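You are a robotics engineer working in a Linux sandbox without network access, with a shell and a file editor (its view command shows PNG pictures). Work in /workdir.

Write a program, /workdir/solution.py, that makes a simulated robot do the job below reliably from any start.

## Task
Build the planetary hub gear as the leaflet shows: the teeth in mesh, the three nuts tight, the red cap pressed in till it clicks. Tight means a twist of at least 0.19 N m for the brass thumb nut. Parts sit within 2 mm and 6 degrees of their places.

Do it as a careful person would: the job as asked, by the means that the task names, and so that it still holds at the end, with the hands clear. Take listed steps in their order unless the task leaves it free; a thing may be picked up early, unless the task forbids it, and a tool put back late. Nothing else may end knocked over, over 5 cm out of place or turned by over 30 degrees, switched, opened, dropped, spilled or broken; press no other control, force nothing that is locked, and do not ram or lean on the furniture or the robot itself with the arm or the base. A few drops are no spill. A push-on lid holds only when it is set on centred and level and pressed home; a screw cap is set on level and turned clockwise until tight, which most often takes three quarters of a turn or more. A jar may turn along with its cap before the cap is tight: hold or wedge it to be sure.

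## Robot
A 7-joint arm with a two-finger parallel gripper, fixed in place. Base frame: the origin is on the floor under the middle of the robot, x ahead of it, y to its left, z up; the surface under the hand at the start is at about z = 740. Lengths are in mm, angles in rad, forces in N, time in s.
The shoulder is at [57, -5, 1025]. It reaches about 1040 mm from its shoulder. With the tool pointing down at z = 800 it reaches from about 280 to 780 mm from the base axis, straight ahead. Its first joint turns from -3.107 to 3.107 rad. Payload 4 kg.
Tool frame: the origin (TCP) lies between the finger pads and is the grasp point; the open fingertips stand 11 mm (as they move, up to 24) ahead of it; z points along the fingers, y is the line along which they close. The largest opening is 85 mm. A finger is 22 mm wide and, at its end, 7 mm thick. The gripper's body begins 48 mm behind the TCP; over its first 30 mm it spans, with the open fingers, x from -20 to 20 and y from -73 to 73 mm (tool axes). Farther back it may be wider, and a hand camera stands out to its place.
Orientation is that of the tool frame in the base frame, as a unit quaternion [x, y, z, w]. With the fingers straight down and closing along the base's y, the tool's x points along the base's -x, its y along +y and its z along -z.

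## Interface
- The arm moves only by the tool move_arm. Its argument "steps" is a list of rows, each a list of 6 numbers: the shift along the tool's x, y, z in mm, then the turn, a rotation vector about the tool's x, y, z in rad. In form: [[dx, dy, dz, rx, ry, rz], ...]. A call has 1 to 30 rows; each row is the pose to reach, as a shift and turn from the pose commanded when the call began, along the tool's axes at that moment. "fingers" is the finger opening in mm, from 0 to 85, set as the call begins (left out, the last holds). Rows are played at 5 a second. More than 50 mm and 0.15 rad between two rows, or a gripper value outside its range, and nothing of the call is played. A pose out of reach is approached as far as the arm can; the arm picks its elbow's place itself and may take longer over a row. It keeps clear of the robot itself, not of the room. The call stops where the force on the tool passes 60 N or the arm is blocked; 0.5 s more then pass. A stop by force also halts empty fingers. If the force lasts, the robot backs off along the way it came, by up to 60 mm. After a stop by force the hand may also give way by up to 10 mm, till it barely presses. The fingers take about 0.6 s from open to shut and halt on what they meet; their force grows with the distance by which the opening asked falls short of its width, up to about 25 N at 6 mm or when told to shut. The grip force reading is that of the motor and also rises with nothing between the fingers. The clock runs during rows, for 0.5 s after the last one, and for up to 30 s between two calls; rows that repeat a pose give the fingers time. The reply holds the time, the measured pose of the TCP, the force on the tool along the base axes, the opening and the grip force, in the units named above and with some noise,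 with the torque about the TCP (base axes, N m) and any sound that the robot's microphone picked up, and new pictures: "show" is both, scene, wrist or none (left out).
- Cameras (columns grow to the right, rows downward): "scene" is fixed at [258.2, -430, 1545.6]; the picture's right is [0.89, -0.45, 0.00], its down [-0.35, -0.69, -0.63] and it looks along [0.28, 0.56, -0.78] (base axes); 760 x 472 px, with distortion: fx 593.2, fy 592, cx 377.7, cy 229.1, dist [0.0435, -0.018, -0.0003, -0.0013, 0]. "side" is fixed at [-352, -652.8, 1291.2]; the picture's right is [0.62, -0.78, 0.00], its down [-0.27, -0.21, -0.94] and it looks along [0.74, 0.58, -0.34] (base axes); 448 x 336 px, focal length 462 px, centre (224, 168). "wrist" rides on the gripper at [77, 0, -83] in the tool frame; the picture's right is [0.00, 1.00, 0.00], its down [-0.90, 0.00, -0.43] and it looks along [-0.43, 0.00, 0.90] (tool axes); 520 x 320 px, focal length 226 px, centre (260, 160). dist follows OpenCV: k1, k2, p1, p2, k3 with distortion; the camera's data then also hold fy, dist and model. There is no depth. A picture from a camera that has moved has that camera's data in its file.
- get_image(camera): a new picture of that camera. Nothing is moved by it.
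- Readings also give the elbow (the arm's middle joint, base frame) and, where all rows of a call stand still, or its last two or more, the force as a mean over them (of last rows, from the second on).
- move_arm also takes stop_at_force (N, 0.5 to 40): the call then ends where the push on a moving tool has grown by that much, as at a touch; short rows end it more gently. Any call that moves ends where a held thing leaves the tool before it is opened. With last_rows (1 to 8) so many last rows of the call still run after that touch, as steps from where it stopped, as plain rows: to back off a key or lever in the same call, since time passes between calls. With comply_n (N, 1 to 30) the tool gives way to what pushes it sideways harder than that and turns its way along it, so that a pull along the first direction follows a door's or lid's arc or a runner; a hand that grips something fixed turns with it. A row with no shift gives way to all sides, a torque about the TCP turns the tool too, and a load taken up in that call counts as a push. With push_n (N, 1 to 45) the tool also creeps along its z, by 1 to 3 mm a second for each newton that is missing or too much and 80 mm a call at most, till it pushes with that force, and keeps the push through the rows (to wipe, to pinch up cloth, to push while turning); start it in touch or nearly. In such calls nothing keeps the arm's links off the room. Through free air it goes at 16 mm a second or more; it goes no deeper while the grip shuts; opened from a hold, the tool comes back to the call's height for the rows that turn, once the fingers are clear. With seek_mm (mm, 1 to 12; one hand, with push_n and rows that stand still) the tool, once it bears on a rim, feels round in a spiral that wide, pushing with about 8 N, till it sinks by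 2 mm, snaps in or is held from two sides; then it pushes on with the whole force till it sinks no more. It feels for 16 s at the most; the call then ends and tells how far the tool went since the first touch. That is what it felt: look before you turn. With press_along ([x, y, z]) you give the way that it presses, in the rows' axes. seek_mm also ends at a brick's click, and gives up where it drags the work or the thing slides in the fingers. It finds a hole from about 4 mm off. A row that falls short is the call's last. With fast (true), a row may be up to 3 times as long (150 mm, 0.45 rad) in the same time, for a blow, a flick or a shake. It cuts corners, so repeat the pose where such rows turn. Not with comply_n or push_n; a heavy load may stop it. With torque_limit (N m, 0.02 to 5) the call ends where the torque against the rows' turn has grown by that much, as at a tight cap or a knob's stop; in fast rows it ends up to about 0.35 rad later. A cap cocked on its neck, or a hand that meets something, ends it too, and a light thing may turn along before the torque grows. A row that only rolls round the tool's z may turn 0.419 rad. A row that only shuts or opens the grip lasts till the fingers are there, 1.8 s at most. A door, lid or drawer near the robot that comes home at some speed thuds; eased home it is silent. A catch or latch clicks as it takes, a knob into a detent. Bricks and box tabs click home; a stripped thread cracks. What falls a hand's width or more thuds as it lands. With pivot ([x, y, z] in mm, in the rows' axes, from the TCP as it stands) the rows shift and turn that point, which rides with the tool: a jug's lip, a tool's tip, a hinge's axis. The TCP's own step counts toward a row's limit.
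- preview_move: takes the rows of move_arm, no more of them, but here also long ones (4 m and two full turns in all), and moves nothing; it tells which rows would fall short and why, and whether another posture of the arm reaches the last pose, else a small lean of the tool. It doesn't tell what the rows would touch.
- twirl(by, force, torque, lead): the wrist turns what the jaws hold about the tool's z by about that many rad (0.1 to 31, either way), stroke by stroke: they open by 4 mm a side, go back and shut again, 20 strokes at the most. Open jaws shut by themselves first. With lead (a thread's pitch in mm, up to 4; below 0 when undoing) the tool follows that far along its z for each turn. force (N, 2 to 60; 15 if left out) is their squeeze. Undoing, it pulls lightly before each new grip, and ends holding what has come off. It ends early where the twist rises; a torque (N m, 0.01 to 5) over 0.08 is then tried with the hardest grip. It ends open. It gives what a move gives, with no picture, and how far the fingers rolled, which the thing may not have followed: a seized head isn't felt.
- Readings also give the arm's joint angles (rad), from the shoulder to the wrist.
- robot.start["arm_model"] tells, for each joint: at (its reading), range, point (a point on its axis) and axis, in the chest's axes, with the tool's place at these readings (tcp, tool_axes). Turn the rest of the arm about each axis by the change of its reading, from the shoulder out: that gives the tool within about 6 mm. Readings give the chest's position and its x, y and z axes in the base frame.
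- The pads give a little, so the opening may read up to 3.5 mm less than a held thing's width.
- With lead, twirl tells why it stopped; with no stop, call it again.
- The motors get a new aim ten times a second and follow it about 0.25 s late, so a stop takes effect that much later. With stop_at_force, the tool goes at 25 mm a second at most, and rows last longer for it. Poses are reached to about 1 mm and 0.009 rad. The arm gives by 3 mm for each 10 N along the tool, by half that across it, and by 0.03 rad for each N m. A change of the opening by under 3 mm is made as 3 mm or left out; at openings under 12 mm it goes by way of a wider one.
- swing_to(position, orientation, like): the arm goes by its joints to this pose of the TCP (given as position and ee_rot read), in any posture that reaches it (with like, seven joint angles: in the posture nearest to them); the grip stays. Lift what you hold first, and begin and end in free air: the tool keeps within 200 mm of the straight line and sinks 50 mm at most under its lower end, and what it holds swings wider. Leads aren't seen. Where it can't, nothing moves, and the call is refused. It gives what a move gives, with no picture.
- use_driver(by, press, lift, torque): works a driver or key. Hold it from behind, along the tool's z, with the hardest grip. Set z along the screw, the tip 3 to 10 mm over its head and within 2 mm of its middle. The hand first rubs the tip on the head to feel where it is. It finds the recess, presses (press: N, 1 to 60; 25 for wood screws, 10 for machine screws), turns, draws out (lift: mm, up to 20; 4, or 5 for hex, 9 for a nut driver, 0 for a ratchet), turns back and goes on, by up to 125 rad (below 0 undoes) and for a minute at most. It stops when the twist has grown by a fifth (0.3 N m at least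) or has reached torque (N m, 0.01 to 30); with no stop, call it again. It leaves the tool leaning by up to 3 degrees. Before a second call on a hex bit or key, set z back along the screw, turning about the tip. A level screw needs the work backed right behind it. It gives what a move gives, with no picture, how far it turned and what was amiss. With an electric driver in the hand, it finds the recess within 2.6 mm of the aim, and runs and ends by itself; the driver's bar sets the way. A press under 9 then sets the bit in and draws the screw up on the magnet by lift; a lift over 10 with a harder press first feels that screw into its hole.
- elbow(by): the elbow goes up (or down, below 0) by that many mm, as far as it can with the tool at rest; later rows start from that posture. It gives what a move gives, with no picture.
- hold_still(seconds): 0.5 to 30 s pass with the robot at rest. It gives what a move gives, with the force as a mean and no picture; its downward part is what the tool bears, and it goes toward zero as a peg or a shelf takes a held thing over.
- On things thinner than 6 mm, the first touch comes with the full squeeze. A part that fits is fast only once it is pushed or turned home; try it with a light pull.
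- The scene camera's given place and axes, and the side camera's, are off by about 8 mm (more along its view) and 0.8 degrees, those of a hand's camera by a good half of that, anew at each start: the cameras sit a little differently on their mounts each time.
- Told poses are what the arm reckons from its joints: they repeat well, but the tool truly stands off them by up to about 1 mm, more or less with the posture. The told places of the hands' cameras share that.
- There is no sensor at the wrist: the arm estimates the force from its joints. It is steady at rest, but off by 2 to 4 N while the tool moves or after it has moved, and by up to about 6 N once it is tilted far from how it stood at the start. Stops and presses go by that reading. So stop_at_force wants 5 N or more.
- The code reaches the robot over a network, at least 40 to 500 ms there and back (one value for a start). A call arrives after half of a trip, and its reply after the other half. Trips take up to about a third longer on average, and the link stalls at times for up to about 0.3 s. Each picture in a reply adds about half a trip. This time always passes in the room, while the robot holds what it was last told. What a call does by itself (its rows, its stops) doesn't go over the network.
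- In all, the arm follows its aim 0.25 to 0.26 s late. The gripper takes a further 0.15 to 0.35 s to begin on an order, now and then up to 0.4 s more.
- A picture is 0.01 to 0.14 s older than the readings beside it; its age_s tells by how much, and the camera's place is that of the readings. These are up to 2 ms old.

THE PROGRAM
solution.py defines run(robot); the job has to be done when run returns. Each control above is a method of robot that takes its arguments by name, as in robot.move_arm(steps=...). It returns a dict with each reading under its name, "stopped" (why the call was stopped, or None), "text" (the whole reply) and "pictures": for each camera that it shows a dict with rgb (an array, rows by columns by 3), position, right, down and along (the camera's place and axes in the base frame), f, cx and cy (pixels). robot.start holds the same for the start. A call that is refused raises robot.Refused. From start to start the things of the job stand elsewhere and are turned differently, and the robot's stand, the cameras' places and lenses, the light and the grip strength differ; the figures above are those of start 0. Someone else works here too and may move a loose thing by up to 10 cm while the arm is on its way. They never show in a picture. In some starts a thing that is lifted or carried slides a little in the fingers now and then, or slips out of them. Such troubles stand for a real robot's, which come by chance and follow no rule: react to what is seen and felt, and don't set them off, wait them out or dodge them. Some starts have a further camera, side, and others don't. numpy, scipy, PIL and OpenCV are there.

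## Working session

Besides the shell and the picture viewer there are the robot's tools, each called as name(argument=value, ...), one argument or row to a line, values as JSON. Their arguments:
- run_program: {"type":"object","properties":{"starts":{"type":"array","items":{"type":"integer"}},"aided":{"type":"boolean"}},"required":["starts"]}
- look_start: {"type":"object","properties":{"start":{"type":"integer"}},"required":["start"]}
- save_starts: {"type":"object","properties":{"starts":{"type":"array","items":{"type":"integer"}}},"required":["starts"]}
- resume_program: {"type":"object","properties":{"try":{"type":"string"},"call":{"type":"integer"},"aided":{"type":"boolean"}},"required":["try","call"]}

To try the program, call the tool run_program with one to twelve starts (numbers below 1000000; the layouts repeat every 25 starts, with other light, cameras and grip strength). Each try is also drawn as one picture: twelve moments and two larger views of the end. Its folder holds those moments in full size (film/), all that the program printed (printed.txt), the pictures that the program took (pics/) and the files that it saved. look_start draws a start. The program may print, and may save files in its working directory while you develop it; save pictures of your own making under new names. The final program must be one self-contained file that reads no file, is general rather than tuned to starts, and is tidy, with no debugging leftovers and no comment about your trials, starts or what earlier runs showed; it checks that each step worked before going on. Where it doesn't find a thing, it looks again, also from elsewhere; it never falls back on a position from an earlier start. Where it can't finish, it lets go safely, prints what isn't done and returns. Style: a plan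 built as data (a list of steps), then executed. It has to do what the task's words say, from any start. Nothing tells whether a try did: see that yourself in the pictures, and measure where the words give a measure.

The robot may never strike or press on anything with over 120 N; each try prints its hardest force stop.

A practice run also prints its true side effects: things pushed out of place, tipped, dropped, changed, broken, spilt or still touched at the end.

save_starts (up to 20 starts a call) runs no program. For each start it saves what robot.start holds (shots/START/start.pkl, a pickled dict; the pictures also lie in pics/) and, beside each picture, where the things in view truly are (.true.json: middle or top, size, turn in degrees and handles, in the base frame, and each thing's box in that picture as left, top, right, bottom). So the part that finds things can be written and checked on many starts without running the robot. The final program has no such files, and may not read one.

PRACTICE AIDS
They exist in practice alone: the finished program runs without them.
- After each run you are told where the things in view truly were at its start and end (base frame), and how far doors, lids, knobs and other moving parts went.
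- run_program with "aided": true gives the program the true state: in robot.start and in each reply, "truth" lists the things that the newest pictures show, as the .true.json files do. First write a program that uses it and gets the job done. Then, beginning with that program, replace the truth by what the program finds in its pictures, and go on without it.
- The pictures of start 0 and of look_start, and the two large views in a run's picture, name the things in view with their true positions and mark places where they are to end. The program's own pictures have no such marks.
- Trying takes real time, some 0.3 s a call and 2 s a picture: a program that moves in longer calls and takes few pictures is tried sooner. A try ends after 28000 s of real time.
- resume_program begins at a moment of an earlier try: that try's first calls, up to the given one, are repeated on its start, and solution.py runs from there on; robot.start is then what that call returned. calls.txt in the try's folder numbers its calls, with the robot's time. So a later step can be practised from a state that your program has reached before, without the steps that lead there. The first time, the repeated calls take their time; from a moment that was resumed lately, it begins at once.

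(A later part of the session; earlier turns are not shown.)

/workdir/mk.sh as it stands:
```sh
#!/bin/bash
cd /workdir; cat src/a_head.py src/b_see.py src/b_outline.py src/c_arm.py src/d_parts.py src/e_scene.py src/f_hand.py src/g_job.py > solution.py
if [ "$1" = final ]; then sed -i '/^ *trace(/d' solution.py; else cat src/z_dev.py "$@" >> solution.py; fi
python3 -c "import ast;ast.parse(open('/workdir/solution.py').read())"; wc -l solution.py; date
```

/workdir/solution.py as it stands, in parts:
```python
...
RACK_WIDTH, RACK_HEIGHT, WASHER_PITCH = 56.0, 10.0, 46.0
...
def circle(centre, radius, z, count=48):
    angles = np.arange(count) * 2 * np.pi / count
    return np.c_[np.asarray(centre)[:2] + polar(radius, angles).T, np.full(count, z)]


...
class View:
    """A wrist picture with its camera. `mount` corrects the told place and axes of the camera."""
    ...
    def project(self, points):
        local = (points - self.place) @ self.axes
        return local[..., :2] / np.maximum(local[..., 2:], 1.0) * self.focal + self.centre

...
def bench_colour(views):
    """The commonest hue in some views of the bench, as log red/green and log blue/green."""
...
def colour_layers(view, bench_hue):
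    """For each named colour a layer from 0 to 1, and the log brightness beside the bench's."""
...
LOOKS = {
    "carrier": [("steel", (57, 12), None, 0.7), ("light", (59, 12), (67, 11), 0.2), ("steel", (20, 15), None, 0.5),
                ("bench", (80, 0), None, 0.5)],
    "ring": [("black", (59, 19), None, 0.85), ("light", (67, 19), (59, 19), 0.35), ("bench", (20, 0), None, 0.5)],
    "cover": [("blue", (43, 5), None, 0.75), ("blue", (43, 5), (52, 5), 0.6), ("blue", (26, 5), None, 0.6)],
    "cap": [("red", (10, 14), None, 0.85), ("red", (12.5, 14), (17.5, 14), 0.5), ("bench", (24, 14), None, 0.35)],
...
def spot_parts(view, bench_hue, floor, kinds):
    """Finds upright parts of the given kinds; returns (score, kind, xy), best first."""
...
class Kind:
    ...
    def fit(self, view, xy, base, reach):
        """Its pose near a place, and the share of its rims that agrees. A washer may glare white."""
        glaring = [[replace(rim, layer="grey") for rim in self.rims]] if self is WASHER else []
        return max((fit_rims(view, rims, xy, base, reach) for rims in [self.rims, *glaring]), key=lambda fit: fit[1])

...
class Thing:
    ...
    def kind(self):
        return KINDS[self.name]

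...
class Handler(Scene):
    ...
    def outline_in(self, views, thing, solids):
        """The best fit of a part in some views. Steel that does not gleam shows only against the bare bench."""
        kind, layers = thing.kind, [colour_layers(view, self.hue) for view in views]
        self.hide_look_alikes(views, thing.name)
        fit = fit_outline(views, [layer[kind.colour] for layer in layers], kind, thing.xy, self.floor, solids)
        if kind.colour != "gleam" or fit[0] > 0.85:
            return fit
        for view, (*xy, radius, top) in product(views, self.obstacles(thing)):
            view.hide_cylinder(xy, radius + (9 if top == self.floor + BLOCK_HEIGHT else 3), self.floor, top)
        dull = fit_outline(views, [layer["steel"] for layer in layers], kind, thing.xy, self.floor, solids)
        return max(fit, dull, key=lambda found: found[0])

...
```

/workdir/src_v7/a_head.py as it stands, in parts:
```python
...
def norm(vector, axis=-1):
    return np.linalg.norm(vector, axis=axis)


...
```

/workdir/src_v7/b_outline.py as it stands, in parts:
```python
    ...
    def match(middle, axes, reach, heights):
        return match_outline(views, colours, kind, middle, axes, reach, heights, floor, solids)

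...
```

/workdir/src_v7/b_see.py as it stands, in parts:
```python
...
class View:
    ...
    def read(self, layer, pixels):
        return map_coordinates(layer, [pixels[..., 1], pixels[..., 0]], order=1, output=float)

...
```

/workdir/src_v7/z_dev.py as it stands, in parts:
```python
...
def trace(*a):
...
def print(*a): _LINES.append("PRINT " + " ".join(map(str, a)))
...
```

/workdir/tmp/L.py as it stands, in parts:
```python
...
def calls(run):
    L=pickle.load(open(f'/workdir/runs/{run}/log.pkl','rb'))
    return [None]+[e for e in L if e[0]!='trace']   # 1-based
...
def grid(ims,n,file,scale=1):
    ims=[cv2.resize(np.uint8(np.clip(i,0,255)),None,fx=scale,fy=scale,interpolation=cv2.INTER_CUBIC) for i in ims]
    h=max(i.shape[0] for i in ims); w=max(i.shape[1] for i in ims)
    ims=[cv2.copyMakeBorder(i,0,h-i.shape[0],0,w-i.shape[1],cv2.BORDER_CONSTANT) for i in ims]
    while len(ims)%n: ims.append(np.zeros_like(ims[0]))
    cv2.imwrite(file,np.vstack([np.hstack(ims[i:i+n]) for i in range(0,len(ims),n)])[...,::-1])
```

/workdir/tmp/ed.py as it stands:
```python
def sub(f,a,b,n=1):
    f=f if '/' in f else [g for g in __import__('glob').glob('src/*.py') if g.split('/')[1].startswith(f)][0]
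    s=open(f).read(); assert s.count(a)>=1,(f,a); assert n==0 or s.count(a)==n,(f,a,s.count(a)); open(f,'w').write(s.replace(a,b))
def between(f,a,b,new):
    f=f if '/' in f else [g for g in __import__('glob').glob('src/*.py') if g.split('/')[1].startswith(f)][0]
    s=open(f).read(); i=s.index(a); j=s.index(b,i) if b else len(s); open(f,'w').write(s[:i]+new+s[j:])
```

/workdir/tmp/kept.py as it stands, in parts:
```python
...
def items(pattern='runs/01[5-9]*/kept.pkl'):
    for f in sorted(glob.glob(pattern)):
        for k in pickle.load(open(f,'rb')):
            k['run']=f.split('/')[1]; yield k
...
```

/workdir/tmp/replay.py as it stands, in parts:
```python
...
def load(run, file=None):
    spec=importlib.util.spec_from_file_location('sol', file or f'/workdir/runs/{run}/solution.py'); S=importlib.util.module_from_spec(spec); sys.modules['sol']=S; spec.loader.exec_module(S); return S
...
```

```bash
cd /workdir && cat tmp/L.py | head -30; cat > tmp/ys.py <<'E'
import glob,re,pickle,numpy as np
rows=[]
for f in sorted(glob.glob('runs/0[12]*_start*/trace.txt')):
    run=f.split('/')[1]
    if run[:3]<'017': continue
    L=open(f).read().split('\n')
    st=[l for l in L if ' stock ' in l and 'washer' in l]
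    ws=np.array([[float(a),float(b)] for a,b in re.findall(r'washer[\d.]+@(-?\d+),(-?\d+)',st[0])]) if st else None
    for l in L:
        m=re.match(r'\[(\d+)\] LOCATE (\w+) ([\d.-]+) \[(.*?)\] \[(.*?)\] \[(.*?)\] (.*)',l)
        if not m or m[2] not in('nut','sun','washer'): continue
        mid=np.array(m[5].split(),float); t=eval(m[7])
        err=np.linalg.norm(np.array(t[0])-mid) if t else -1
        d=np.linalg.norm(ws-mid[:2],axis=1).min() if ws is not None and len(ws) else -1
        rows.append((m[2],run,m[1],float(m[3]),round(err,1),round(d),mid[2]))
for n in('nut','sun','washer'):
    R=[r for r in rows if r[0]==n]
    print(n,len(R))
    for lab,c in(('near board true',lambda r:0<=r[5]<50 and 0<=r[4]<7),('near board false',lambda r:0<=r[5]<50 and not 0<=r[4]<7),('else true',lambda r:not 0<=r[5]<50 and 0<=r[4]<7),('else false',lambda r:not 0<=r[5]<50 and not 0<=r[4]<7)):
        print(' ',lab,' '.join(f'{r[3]:.2f}' + (f'({r[5]})' if 'near' in lab else '') for r in sorted((r for r in R if c(r)),key=lambda r:r[3])))
pickle.dump(rows,open('tmp/ys.pkl','wb'))
E
python3 tmp/ys.py
```

```text
import pickle, numpy as np, cv2, sys
sys.path.insert(0,'/workdir')
np.set_printoptions(suppress=True, linewidth=200, precision=3)
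def calls(run):
    L=pickle.load(open(f'/workdir/runs/{run}/log.pkl','rb'))
    return [None]+[e for e in L if e[0]!='trace']   # 1-based
def pic(C,n):
    for k in range(n,0,-1):
        p=C[k][2].get('pictures') or {}
        if 'wrist' in p: return p['wrist']
def grid(ims,n,file,scale=1):
    ims=[cv2.resize(np.uint8(np.clip(i,0,255)),None,fx=scale,fy=scale,interpolation=cv2.INTER_CUBIC) for i in ims]
    h=max(i.shape[0] for i in ims); w=max(i.shape[1] for i in ims)
    ims=[cv2.copyMakeBorder(i,0,h-i.shape[0],0,w-i.shape[1],cv2.BORDER_CONSTANT) for i in ims]
    while len(ims)%n: ims.append(np.zeros_like(ims[0]))
    cv2.imwrite(file,np.vstack([np.hstack(ims[i:i+n]) for i in range(0,len(ims),n)])[...,::-1])
nut 85
  near board true 
  near board false 0.38(31) 0.70(28) 0.77(22) 0.81(26) 0.84(25) 0.85(29) 0.86(25) 0.88(25) 0.97(26) 0.98(26) 1.03(27) 1.03(27) 1.04(26) 1.42(4) 1.65(4)
  else true 1.35 1.44 1.57 1.61 1.62 1.65 1.78 1.80 1.81 1.83 1.84 1.85 1.86 1.86 1.87 1.88 1.89 1.89 1.89 1.92 1.93 1.95 1.95 1.96 1.97 1.97 1.99 2.00 2.20 2.21 2.22 2.22 2.23 2.23 2.24
  else false 0.17 0.34 0.44 0.50 0.53 0.57 0.58 0.60 0.60 0.61 0.61 0.63 0.80 0.92 0.97 1.06 1.09 1.35 1.86 1.87 1.89 1.91 1.93 1.94 1.94 1.95 1.96 1.96 1.97 2.14 2.14 2.14 2.14 2.22 2.23
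sun 24
  near board true 
  near board false 
  else true 1.23 1.46 1.47 1.51 1.52 1.53 1.58 1.60 1.60 1.61 1.65 1.65 1.65 1.68 1.74 1.74 1.75 1.76 1.77 1.77 1.78 1.78 1.78
  else false 0.33
washer 61
  near board true 1.39(44) 1.47(6) 1.48(3) 1.50(1) 1.50(1) 1.50(3) 1.51(15) 1.51(3) 1.52(0) 1.52(14) 1.56(14) 1.58(1) 1.60(27) 1.61(13) 1.63(27) 1.66(14) 2.19(48)
  near board false 1.16(45) 1.26(35)
  else true 0.89 1.38 1.46 1.55 1.59 1.65 1.66 1.71 1.74 1.76 1.79 1.91 2.02 2.05 2.08 2.09 2.13 2.15 2.18 2.18 2.19 2.19 2.19 2.19 2.19 2.20 2.20 2.20 2.20 2.20 2.20
  else false 0.48 0.53 0.56 0.62 1.01 1.16 1.70 1.70 1.70 1.72 1.79
```

```bash
cd /workdir && python3 - <<'E'
import pickle
R=pickle.load(open('tmp/ys.pkl','rb'))
for r in R:
    if (r[0]=='nut' and (0.78<r[3]<1.45 and not 0<=r[5]<50 or r[3]>1.2 and 0<=r[5]<50)) or (r[0]=='washer' and 0.8<r[3]<1.4): print(r)
E
```

```text
('nut', '017_start1', '425', 1.44, np.float64(0.3), 216, np.float64(12.0))
('washer', '020_start26', '439', 1.39, np.float64(0.1), 44, np.float64(16.0))
('washer', '020_start26', '500', 1.26, np.float64(75.5), 35, np.float64(11.5))
('washer', '020_start26', '506', 1.16, np.float64(120.1), 70, np.float64(9.5))
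('washer', '020_start26', '520', 1.16, np.float64(73.4), 45, np.float64(11.5))
('washer', '021_start52', '409', 0.89, np.float64(2.2), 238, np.float64(14.0))
('washer', '021_start52', '451', 1.01, np.float64(9.0), 234, np.float64(24.5))
('washer', '021_start52', '485', 1.38, np.float64(0.6), 252, np.float64(16.0))
('nut', '021_start56', '512', 0.8, np.float64(11.5), 224, np.float64(58.5))
('nut', '021_start56', '518', 1.09, np.float64(10.8), 227, np.float64(60.0))
('nut', '021_start56', '531', 1.35, np.float64(6.1), 223, np.float64(63.0))
('nut', '021_start60', '577', 1.35, np.float64(270.9), 149, np.float64(10.5))
('nut', '021_start68', '745', 1.42, np.float64(141.3), 4, np.float64(18.5))
('nut', '021_start68', '751', 1.65, np.float64(140.5), 4, np.float64(17.5))
('nut', '023_start78', '462', 0.92, np.float64(9.8), 138, np.float64(9.0))
('nut', '023_start78', '472', 0.97, np.float64(10.1), 136, np.float64(9.0))
('nut', '023_start78', '482', 1.06, np.float64(9.9), 136, np.float64(9.5))
```

```bash
cd /workdir && cat > tmp/e2.py <<'E'
from ed import *
sub('f_','''        """The best fit of a part in some views. Steel that does not gleam shows only against the bare bench."""
''','''        """The best fit of a part in some views.

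        The rack's wood is as yellow as brass, and steel that does not gleam shows only against the bare bench.
        """
''')
sub('f_','''        if kind.colour != "gleam" or fit[0] > 0.85:
            return fit
''','''        if kind.colour == "yellow":
            rack = [stand for stand in self.stands if stand[3] == RACK_HEIGHT]
            on_wood = any(norm(fit[1][:2] - stand[:2]) < stand[2] + kind.radius + 8 for stand in rack)
            return fit[0] - 0.5 * on_wood, *fit[1:]
        if kind.colour != "gleam" or fit[0] > 0.85:
            return fit
''')
E
PYTHONPATH=$PYTHONPATH:tmp python3 tmp/e2.py && ./mk.sh && cat > tmp/n1.py <<'E'
from L import *
import solution as S
C=calls('027_start127')
mount=np.array([float(x) for x in [l for l in open('runs/027_start127/trace.txt') if 'calib' in l][0].split('[')[2].split(']')[0].split()])
views=[S.View(e[2]['pictures']['wrist'],mount) for e in C[1:22] if (e[2].get('pictures') or {}).get('wrist')]
hue=S.bench_colour(views); ims=[]
P=np.array([622.7,-228.5])
for v in views:
    px=v.project(np.r_[P,762.0])
    if not(5<px[0]<515 and 5<px[1]<315): continue
    lay=S.colour_layers(v,hue); out=[]
    for name,*rounds,w in S.LOOKS['nut']:
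        best=[]
        val=0
        for sg,(r,h) in zip((1,-1),filter(None,rounds)):
            val+=sg*v.read(lay[name],v.project(S.circle(P,r,740+h,20))).mean()
        out.append(f'{name} {val:.2f}/{w}')
    print(px.round(),out)
    x,y=px.astype(int); ims.append(np.pad(v.rgb,((40,40),(40,40),(0,0)))[y:y+80,x:x+80])
grid(ims,4,'tmp/a.png',4)
E
PYTHONPATH=$PYTHONPATH:tmp python3 tmp/n1.py
```

```text
1995 solution.py
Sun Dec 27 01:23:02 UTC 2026
[305. 124.] ['yellow 0.00/0.85', 'light 1.10/0.45', 'yellow -0.03/0.5', 'bench 1.00/0.35']
[349. 268.] ['yellow 0.00/0.85', 'light -0.01/0.45', 'yellow 0.01/0.5', 'bench 0.00/0.35']
```

View /workdir/tmp/a.png

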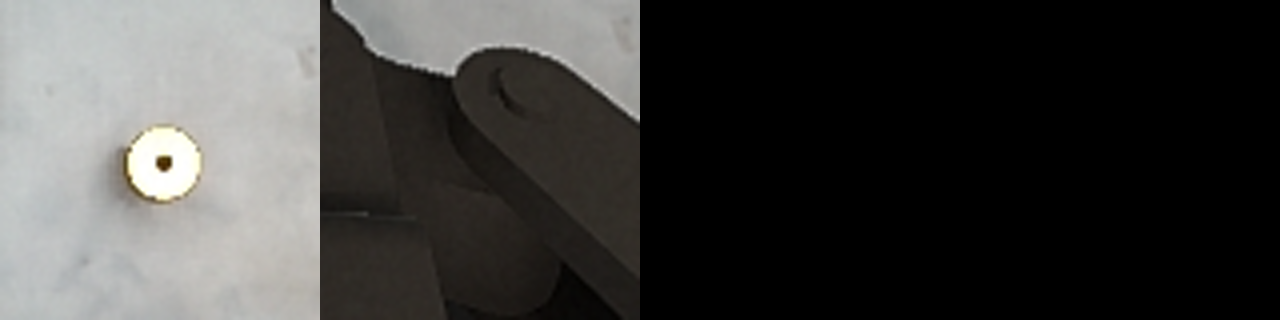

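```bash
cd /workdir && cat > tmp/n2.py <<'E'
from L import *
import solution as S, glob, copy
base=copy.deepcopy(S.LOOKS)
var={'old':base['nut'],'bronze':[("bronze", (8, 22), None, 0.85), ("light", (4.6, 22), (1, 22), 0.45), ("bronze", (10, 22), (15, 22), 0.5),("bench", (20, 22), None, 0.35)]}
tot={k:[0,0,0,0] for k in var}
for run in sorted(glob.glob('runs/0*_start*')):
    run=run.split('/')[1]
    if run[:3] not in sys.argv[1:]: continue
    try:
        C=calls(run); T=open(f'runs/{run}/trace.txt').read().split('\n')
        mount=np.array([float(x) for x in [l for l in T if 'calib' in l][0].split('[')[2].split(']')[0].split()])
    except Exception as e: continue
    views=[S.View(e[2]['pictures']['wrist'],mount) for e in C[1:22] if (e[2].get('pictures') or {}).get('wrist')]
    truth={}
    for e in C[1:40]:
        for t in e[2].get('truth') or []: truth[(t['name'],round(t['centre'][0]/8),round(t['centre'][1]/8))]=t
    tl=list(truth.values()); nuts=[]
    for t in tl:
        if 'nut' in t['name'] and all(np.linalg.norm(np.array(t['centre'][:2])-n)>10 for n in nuts): nuts.append(np.array(t['centre'][:2]))
    hue=S.bench_colour(views); line=run
    for k,v in var.items():
        S.LOOKS['nut']=v
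        f=[x for w in views for x in S.spot_parts(w,hue,739.7,['nut'])]
        hit=[sum(np.linalg.norm(x[2]-n)<10 for x in f) for n in nuts]
        false=[x for x in f if all(np.linalg.norm(x[2]-n)>=10 for n in nuts)]
        tot[k][0]+=len(nuts); tot[k][1]+=sum(h==0 for h in hit); tot[k][2]+=len(false); tot[k][3]+=sum(hit)
        if 0 in hit or false: line+=f' | {k} {hit} '+' '.join(f"{x[0]:.1f}:{min(tl,key=lambda t:np.linalg.norm(np.array(t['centre'][:2])-x[2]))['name'][-10:]}" for x in false)
    if '|' in line: print(line[:220])
print(tot)
E
PYTHONPATH=$PYTHONPATH:tmp python3 tmp/n2.py 015 017 018 024 027 2>&1 | tail -30
```

```text
018_start3 | old [np.int64(2), np.int64(5)] 2.1:lanet gear 1.6:sun gear 2.2:lanet gear 1.7:sun gear 2.3:lanet gear 1.9:sun gear 2.1:lanet gear 1.8:sun gear | bronze [np.int64(2), np.int64(5)] 2.1:lanet gear 1.6:sun gear 
018_start4 | old [np.int64(3), np.int64(2)] 2.3:lanet gear 1.6:sun gear 2.3:lanet gear 2.4:lanet gear 2.3:lanet gear | bronze [np.int64(3), np.int64(2)] 2.3:lanet gear 1.6:sun gear 2.3:lanet gear 2.4:lanet gear 2.3:lanet
018_start6 | old [np.int64(4), np.int64(3)] 2.1:sun gear 1.5:sun gear 2.3:sun gear 1.7:sun gear 2.4:sun gear 1.7:sun gear 2.3:sun gear 2.0:sun gear | bronze [np.int64(4), np.int64(3)] 1.3:lanet gear 2.1:sun gear 1.5:sun 
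018_start8 | old [np.int64(2), np.int64(2)] 1.5:sun gear 1.7:sun gear 2.0: thumb nut 2.2: thumb nut 1.9:lanet gear 2.0:lanet gear | bronze [np.int64(2), np.int64(2)] 1.5:sun gear 1.4:lanet gear 1.7:sun gear 1.5:lanet gea
018_start9 | old [np.int64(4), np.int64(4)] 1.6:sun gear 2.0: thumb nut 2.1: thumb nut 2.1: thumb nut 1.9: thumb nut | bronze [np.int64(4), np.int64(4)] 1.8:lanet gear 1.6:lanet gear 1.6:sun gear 2.0: thumb nut 2.1: thum
024_start100 | old [np.int64(3), np.int64(1)] 1.7:sun gear 2.0:lanet gear 1.8:lanet gear 2.0:lanet gear 2.0:lanet gear | bronze [np.int64(3), np.int64(1)] 1.7:sun gear 1.6:sun gear 1.7:sun gear 1.4:lanet gear 2.0:lanet g
024_start101 | old [np.int64(5), np.int64(4)] 1.8:ust washer 2.1:ust washer 2.2:ust washer 1.6:sun gear 1.6:sun gear 1.4:sun gear | bronze [np.int64(5), np.int64(4)] 1.8:ust washer 2.1:ust washer 2.2:ust washer 1.6:sun g
024_start103 | old [np.int64(2), np.int64(5)] 2.2:lanet gear 1.6:sun gear 2.2:lanet gear 1.7:sun gear 2.2:lanet gear 1.8:sun gear 2.2:lanet gear 1.8:sun gear | bronze [np.int64(2), np.int64(5)] 2.2:lanet gear 1.6:sun gea
024_start104 | old [np.int64(3), np.int64(1)] 1.6:sun gear 2.2:lanet gear 1.6:sun gear 2.3:lanet gear 1.4:sun gear 2.2:lanet gear 1.5:lanet gear 2.3:lanet gear | bronze [np.int64(3), np.int64(3)] 1.6:sun gear 2.2:lanet g
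024_start105 | old [np.int64(3), np.int64(3)] 2.4: thumb nut 1.7:sun gear 1.5:sun gear | bronze [np.int64(3), np.int64(3)] 2.4: thumb nut 1.7:sun gear 1.5:sun gear
024_start108 | old [np.int64(4), np.int64(3)] 1.5:sun gear 1.7:sun gear 1.5:lanet gear 1.7:lanet gear | bronze [np.int64(4), np.int64(3)] 1.5:sun gear 1.3:lanet gear 1.7:sun gear 1.5:lanet gear 1.5:lanet gear 1.7:lanet g
024_start109 | old [np.int64(4), np.int64(4)] 1.5:sun gear 2.1: thumb nut 2.1: thumb nut 2.1: thumb nut 2.0: thumb nut | bronze [np.int64(4), np.int64(4)] 1.4:lanet gear 1.5:sun gear 2.1: thumb nut 2.0: thumb nut 2.1: th
024_start112 | old [np.int64(4), np.int64(4)] 2.1:ust washer 2.4:ust washer 2.1:ust washer 2.1:ust washer 1.6:sun gear 1.8:sun gear 1.8:sun gear 1.6:sun gear | bronze [np.int64(4), np.int64(4)] 2.1:ust washer 2.4:ust was
024_start114 | old [np.int64(4), np.int64(4)] 1.9: thumb nut 1.4:sun gear 2.0: thumb nut 1.5:sun gear 2.0: thumb nut 1.7:sun gear 2.0: thumb nut 1.6:sun gear | bronze [np.int64(4), np.int64(4)] 1.5:lanet gear 1.9: thumb 
024_start115 | old [np.int64(3), np.int64(5)] 2.6:ust washer 2.5:ust washer 1.6:sun gear 1.5:sun gear 2.6:ust washer 1.8:sun gear 1.6:sun gear | bronze [np.int64(3), np.int64(5)] 2.6:ust washer 2.2:ust washer 2.5:ust was
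024_start117 | old [np.int64(4), np.int64(2)] 2.1:ust washer 1.9:ust washer 1.5:sun gear 1.5:sun gear 1.7:sun gear 1.7:sun gear | bronze [np.int64(3), np.int64(2)] 1.6:lanet gear 2.1:ust washer 1.9:ust washer 1.5:sun gea
024_start119 | old [np.int64(2), np.int64(2)] 2.0:ust washer 1.9:ust washer 1.6:sun gear 1.5:sun gear | bronze [np.int64(2), np.int64(2)] 1.6:lanet gear 2.0:ust washer 1.9:ust washer 1.6:sun gear 1.5:sun gear
027_start125 | old [np.int64(3), np.int64(1)] 1.7:sun gear 1.4:sun gear 2.3:lanet gear 2.3:lanet gear 2.6:lanet gear 2.3:lanet gear | bronze [np.int64(3), np.int64(1)] 1.7:sun gear 1.6:sun gear 1.6:sun gear 2.3:lanet gea
027_start126 | old [np.int64(3), np.int64(3)] 1.6:ust washer 1.9:ust washer 1.5:sun gear 1.6:sun gear | bronze [np.int64(3), np.int64(4)] 1.6:ust washer 1.9:ust washer 1.9:ust washer 1.5:sun gear 1.6:sun gear
027_start127 | old [np.int64(3), np.int64(3)] 1.5:sun gear 1.6:sun gear 1.5:sun gear 1.6:sun gear | bronze [np.int64(4), np.int64(4)] 1.9:lanet gear 1.5:sun gear 1.4:sun gear 1.6:sun gear
027_start128 | old [np.int64(2), np.int64(5)] 2.4:lanet gear 1.5:sun gear 2.5:lanet gear 1.7:sun gear 2.7:lanet gear 1.7:sun gear 2.5:lanet gear 1.9:sun gear | bronze [np.int64(2), np.int64(5)] 2.4:lanet gear 1.5:sun gea
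027_start129 | old [np.int64(4), np.int64(3)] 1.6:sun gear 2.1:lanet gear 1.7:sun gear 2.4:lanet gear 1.5:sun gear 2.1:lanet gear 2.2:lanet gear | bronze [np.int64(4), np.int64(3)] 1.6:sun gear 2.1:lanet gear 1.7:sun gea
027_start130 | old [np.int64(2), np.int64(3)] 1.5:sun gear | bronze [np.int64(3), np.int64(3)] 1.8: thumb nut 1.5:sun gear
027_start131 | old [np.int64(4), np.int64(2)] 1.6:sun gear 1.8:sun gear 1.5:sun gear 1.8:sun gear 1.7:sun gear 1.9:sun gear 1.7:sun gear | bronze [np.int64(4), np.int64(2)] 1.6:sun gear 1.8:sun gear 1.5:sun gear 1.8:sun 
027_start132 | old [np.int64(2), np.int64(4)] 2.0:lanet gear 1.7:sun gear 2.2:lanet gear 1.7:sun gear 1.5:sun gear 2.8:lanet gear 1.5:sun gear | bronze [np.int64(3), np.int64(4)] 2.1:lanet gear 1.7:sun gear 2.2:lanet gea
027_start133 | old [np.int64(4), np.int64(2)] 1.5:sun gear 1.5:sun gear 1.9:lanet gear 1.9:lanet gear | bronze [np.int64(4), np.int64(3)] 1.5:sun gear 1.5:sun gear 1.4:lanet gear 1.9:lanet gear 1.9:lanet gear
027_start134 | old [np.int64(4), np.int64(4)] 1.4:sun gear 2.3: thumb nut 2.2: thumb nut 2.2: thumb nut 2.0: thumb nut | bronze [np.int64(4), np.int64(4)] 1.4:lanet gear 2.3: thumb nut 2.2: thumb nut 2.2: thumb nut 2.0: 
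027_start135 | old [np.int64(3), np.int64(4)] 2.4:planet pin 2.5:planet pin 2.4:planet pin 1.5:sun gear 1.7:sun gear 1.4:sun gear 1.8:sun gear | bronze [np.int64(3), np.int64(4)] 2.4:planet pin 2.5:planet pin 2.4:planet 
027_start136 | old [np.int64(3), np.int64(6)] 2.1: thumb nut 2.0: thumb nut 2.2: thumb nut 2.2: thumb nut 1.3:sun gear 1.4:sun gear | bronze [np.int64(3), np.int64(6)] 1.5:lanet gear 2.1: thumb nut 1.4:lanet gear 2.0: th
{'old': [116, np.int64(0), 338, np.int64(366)], 'bronze': [116, np.int64(0), 394, np.int64(377)]}
```

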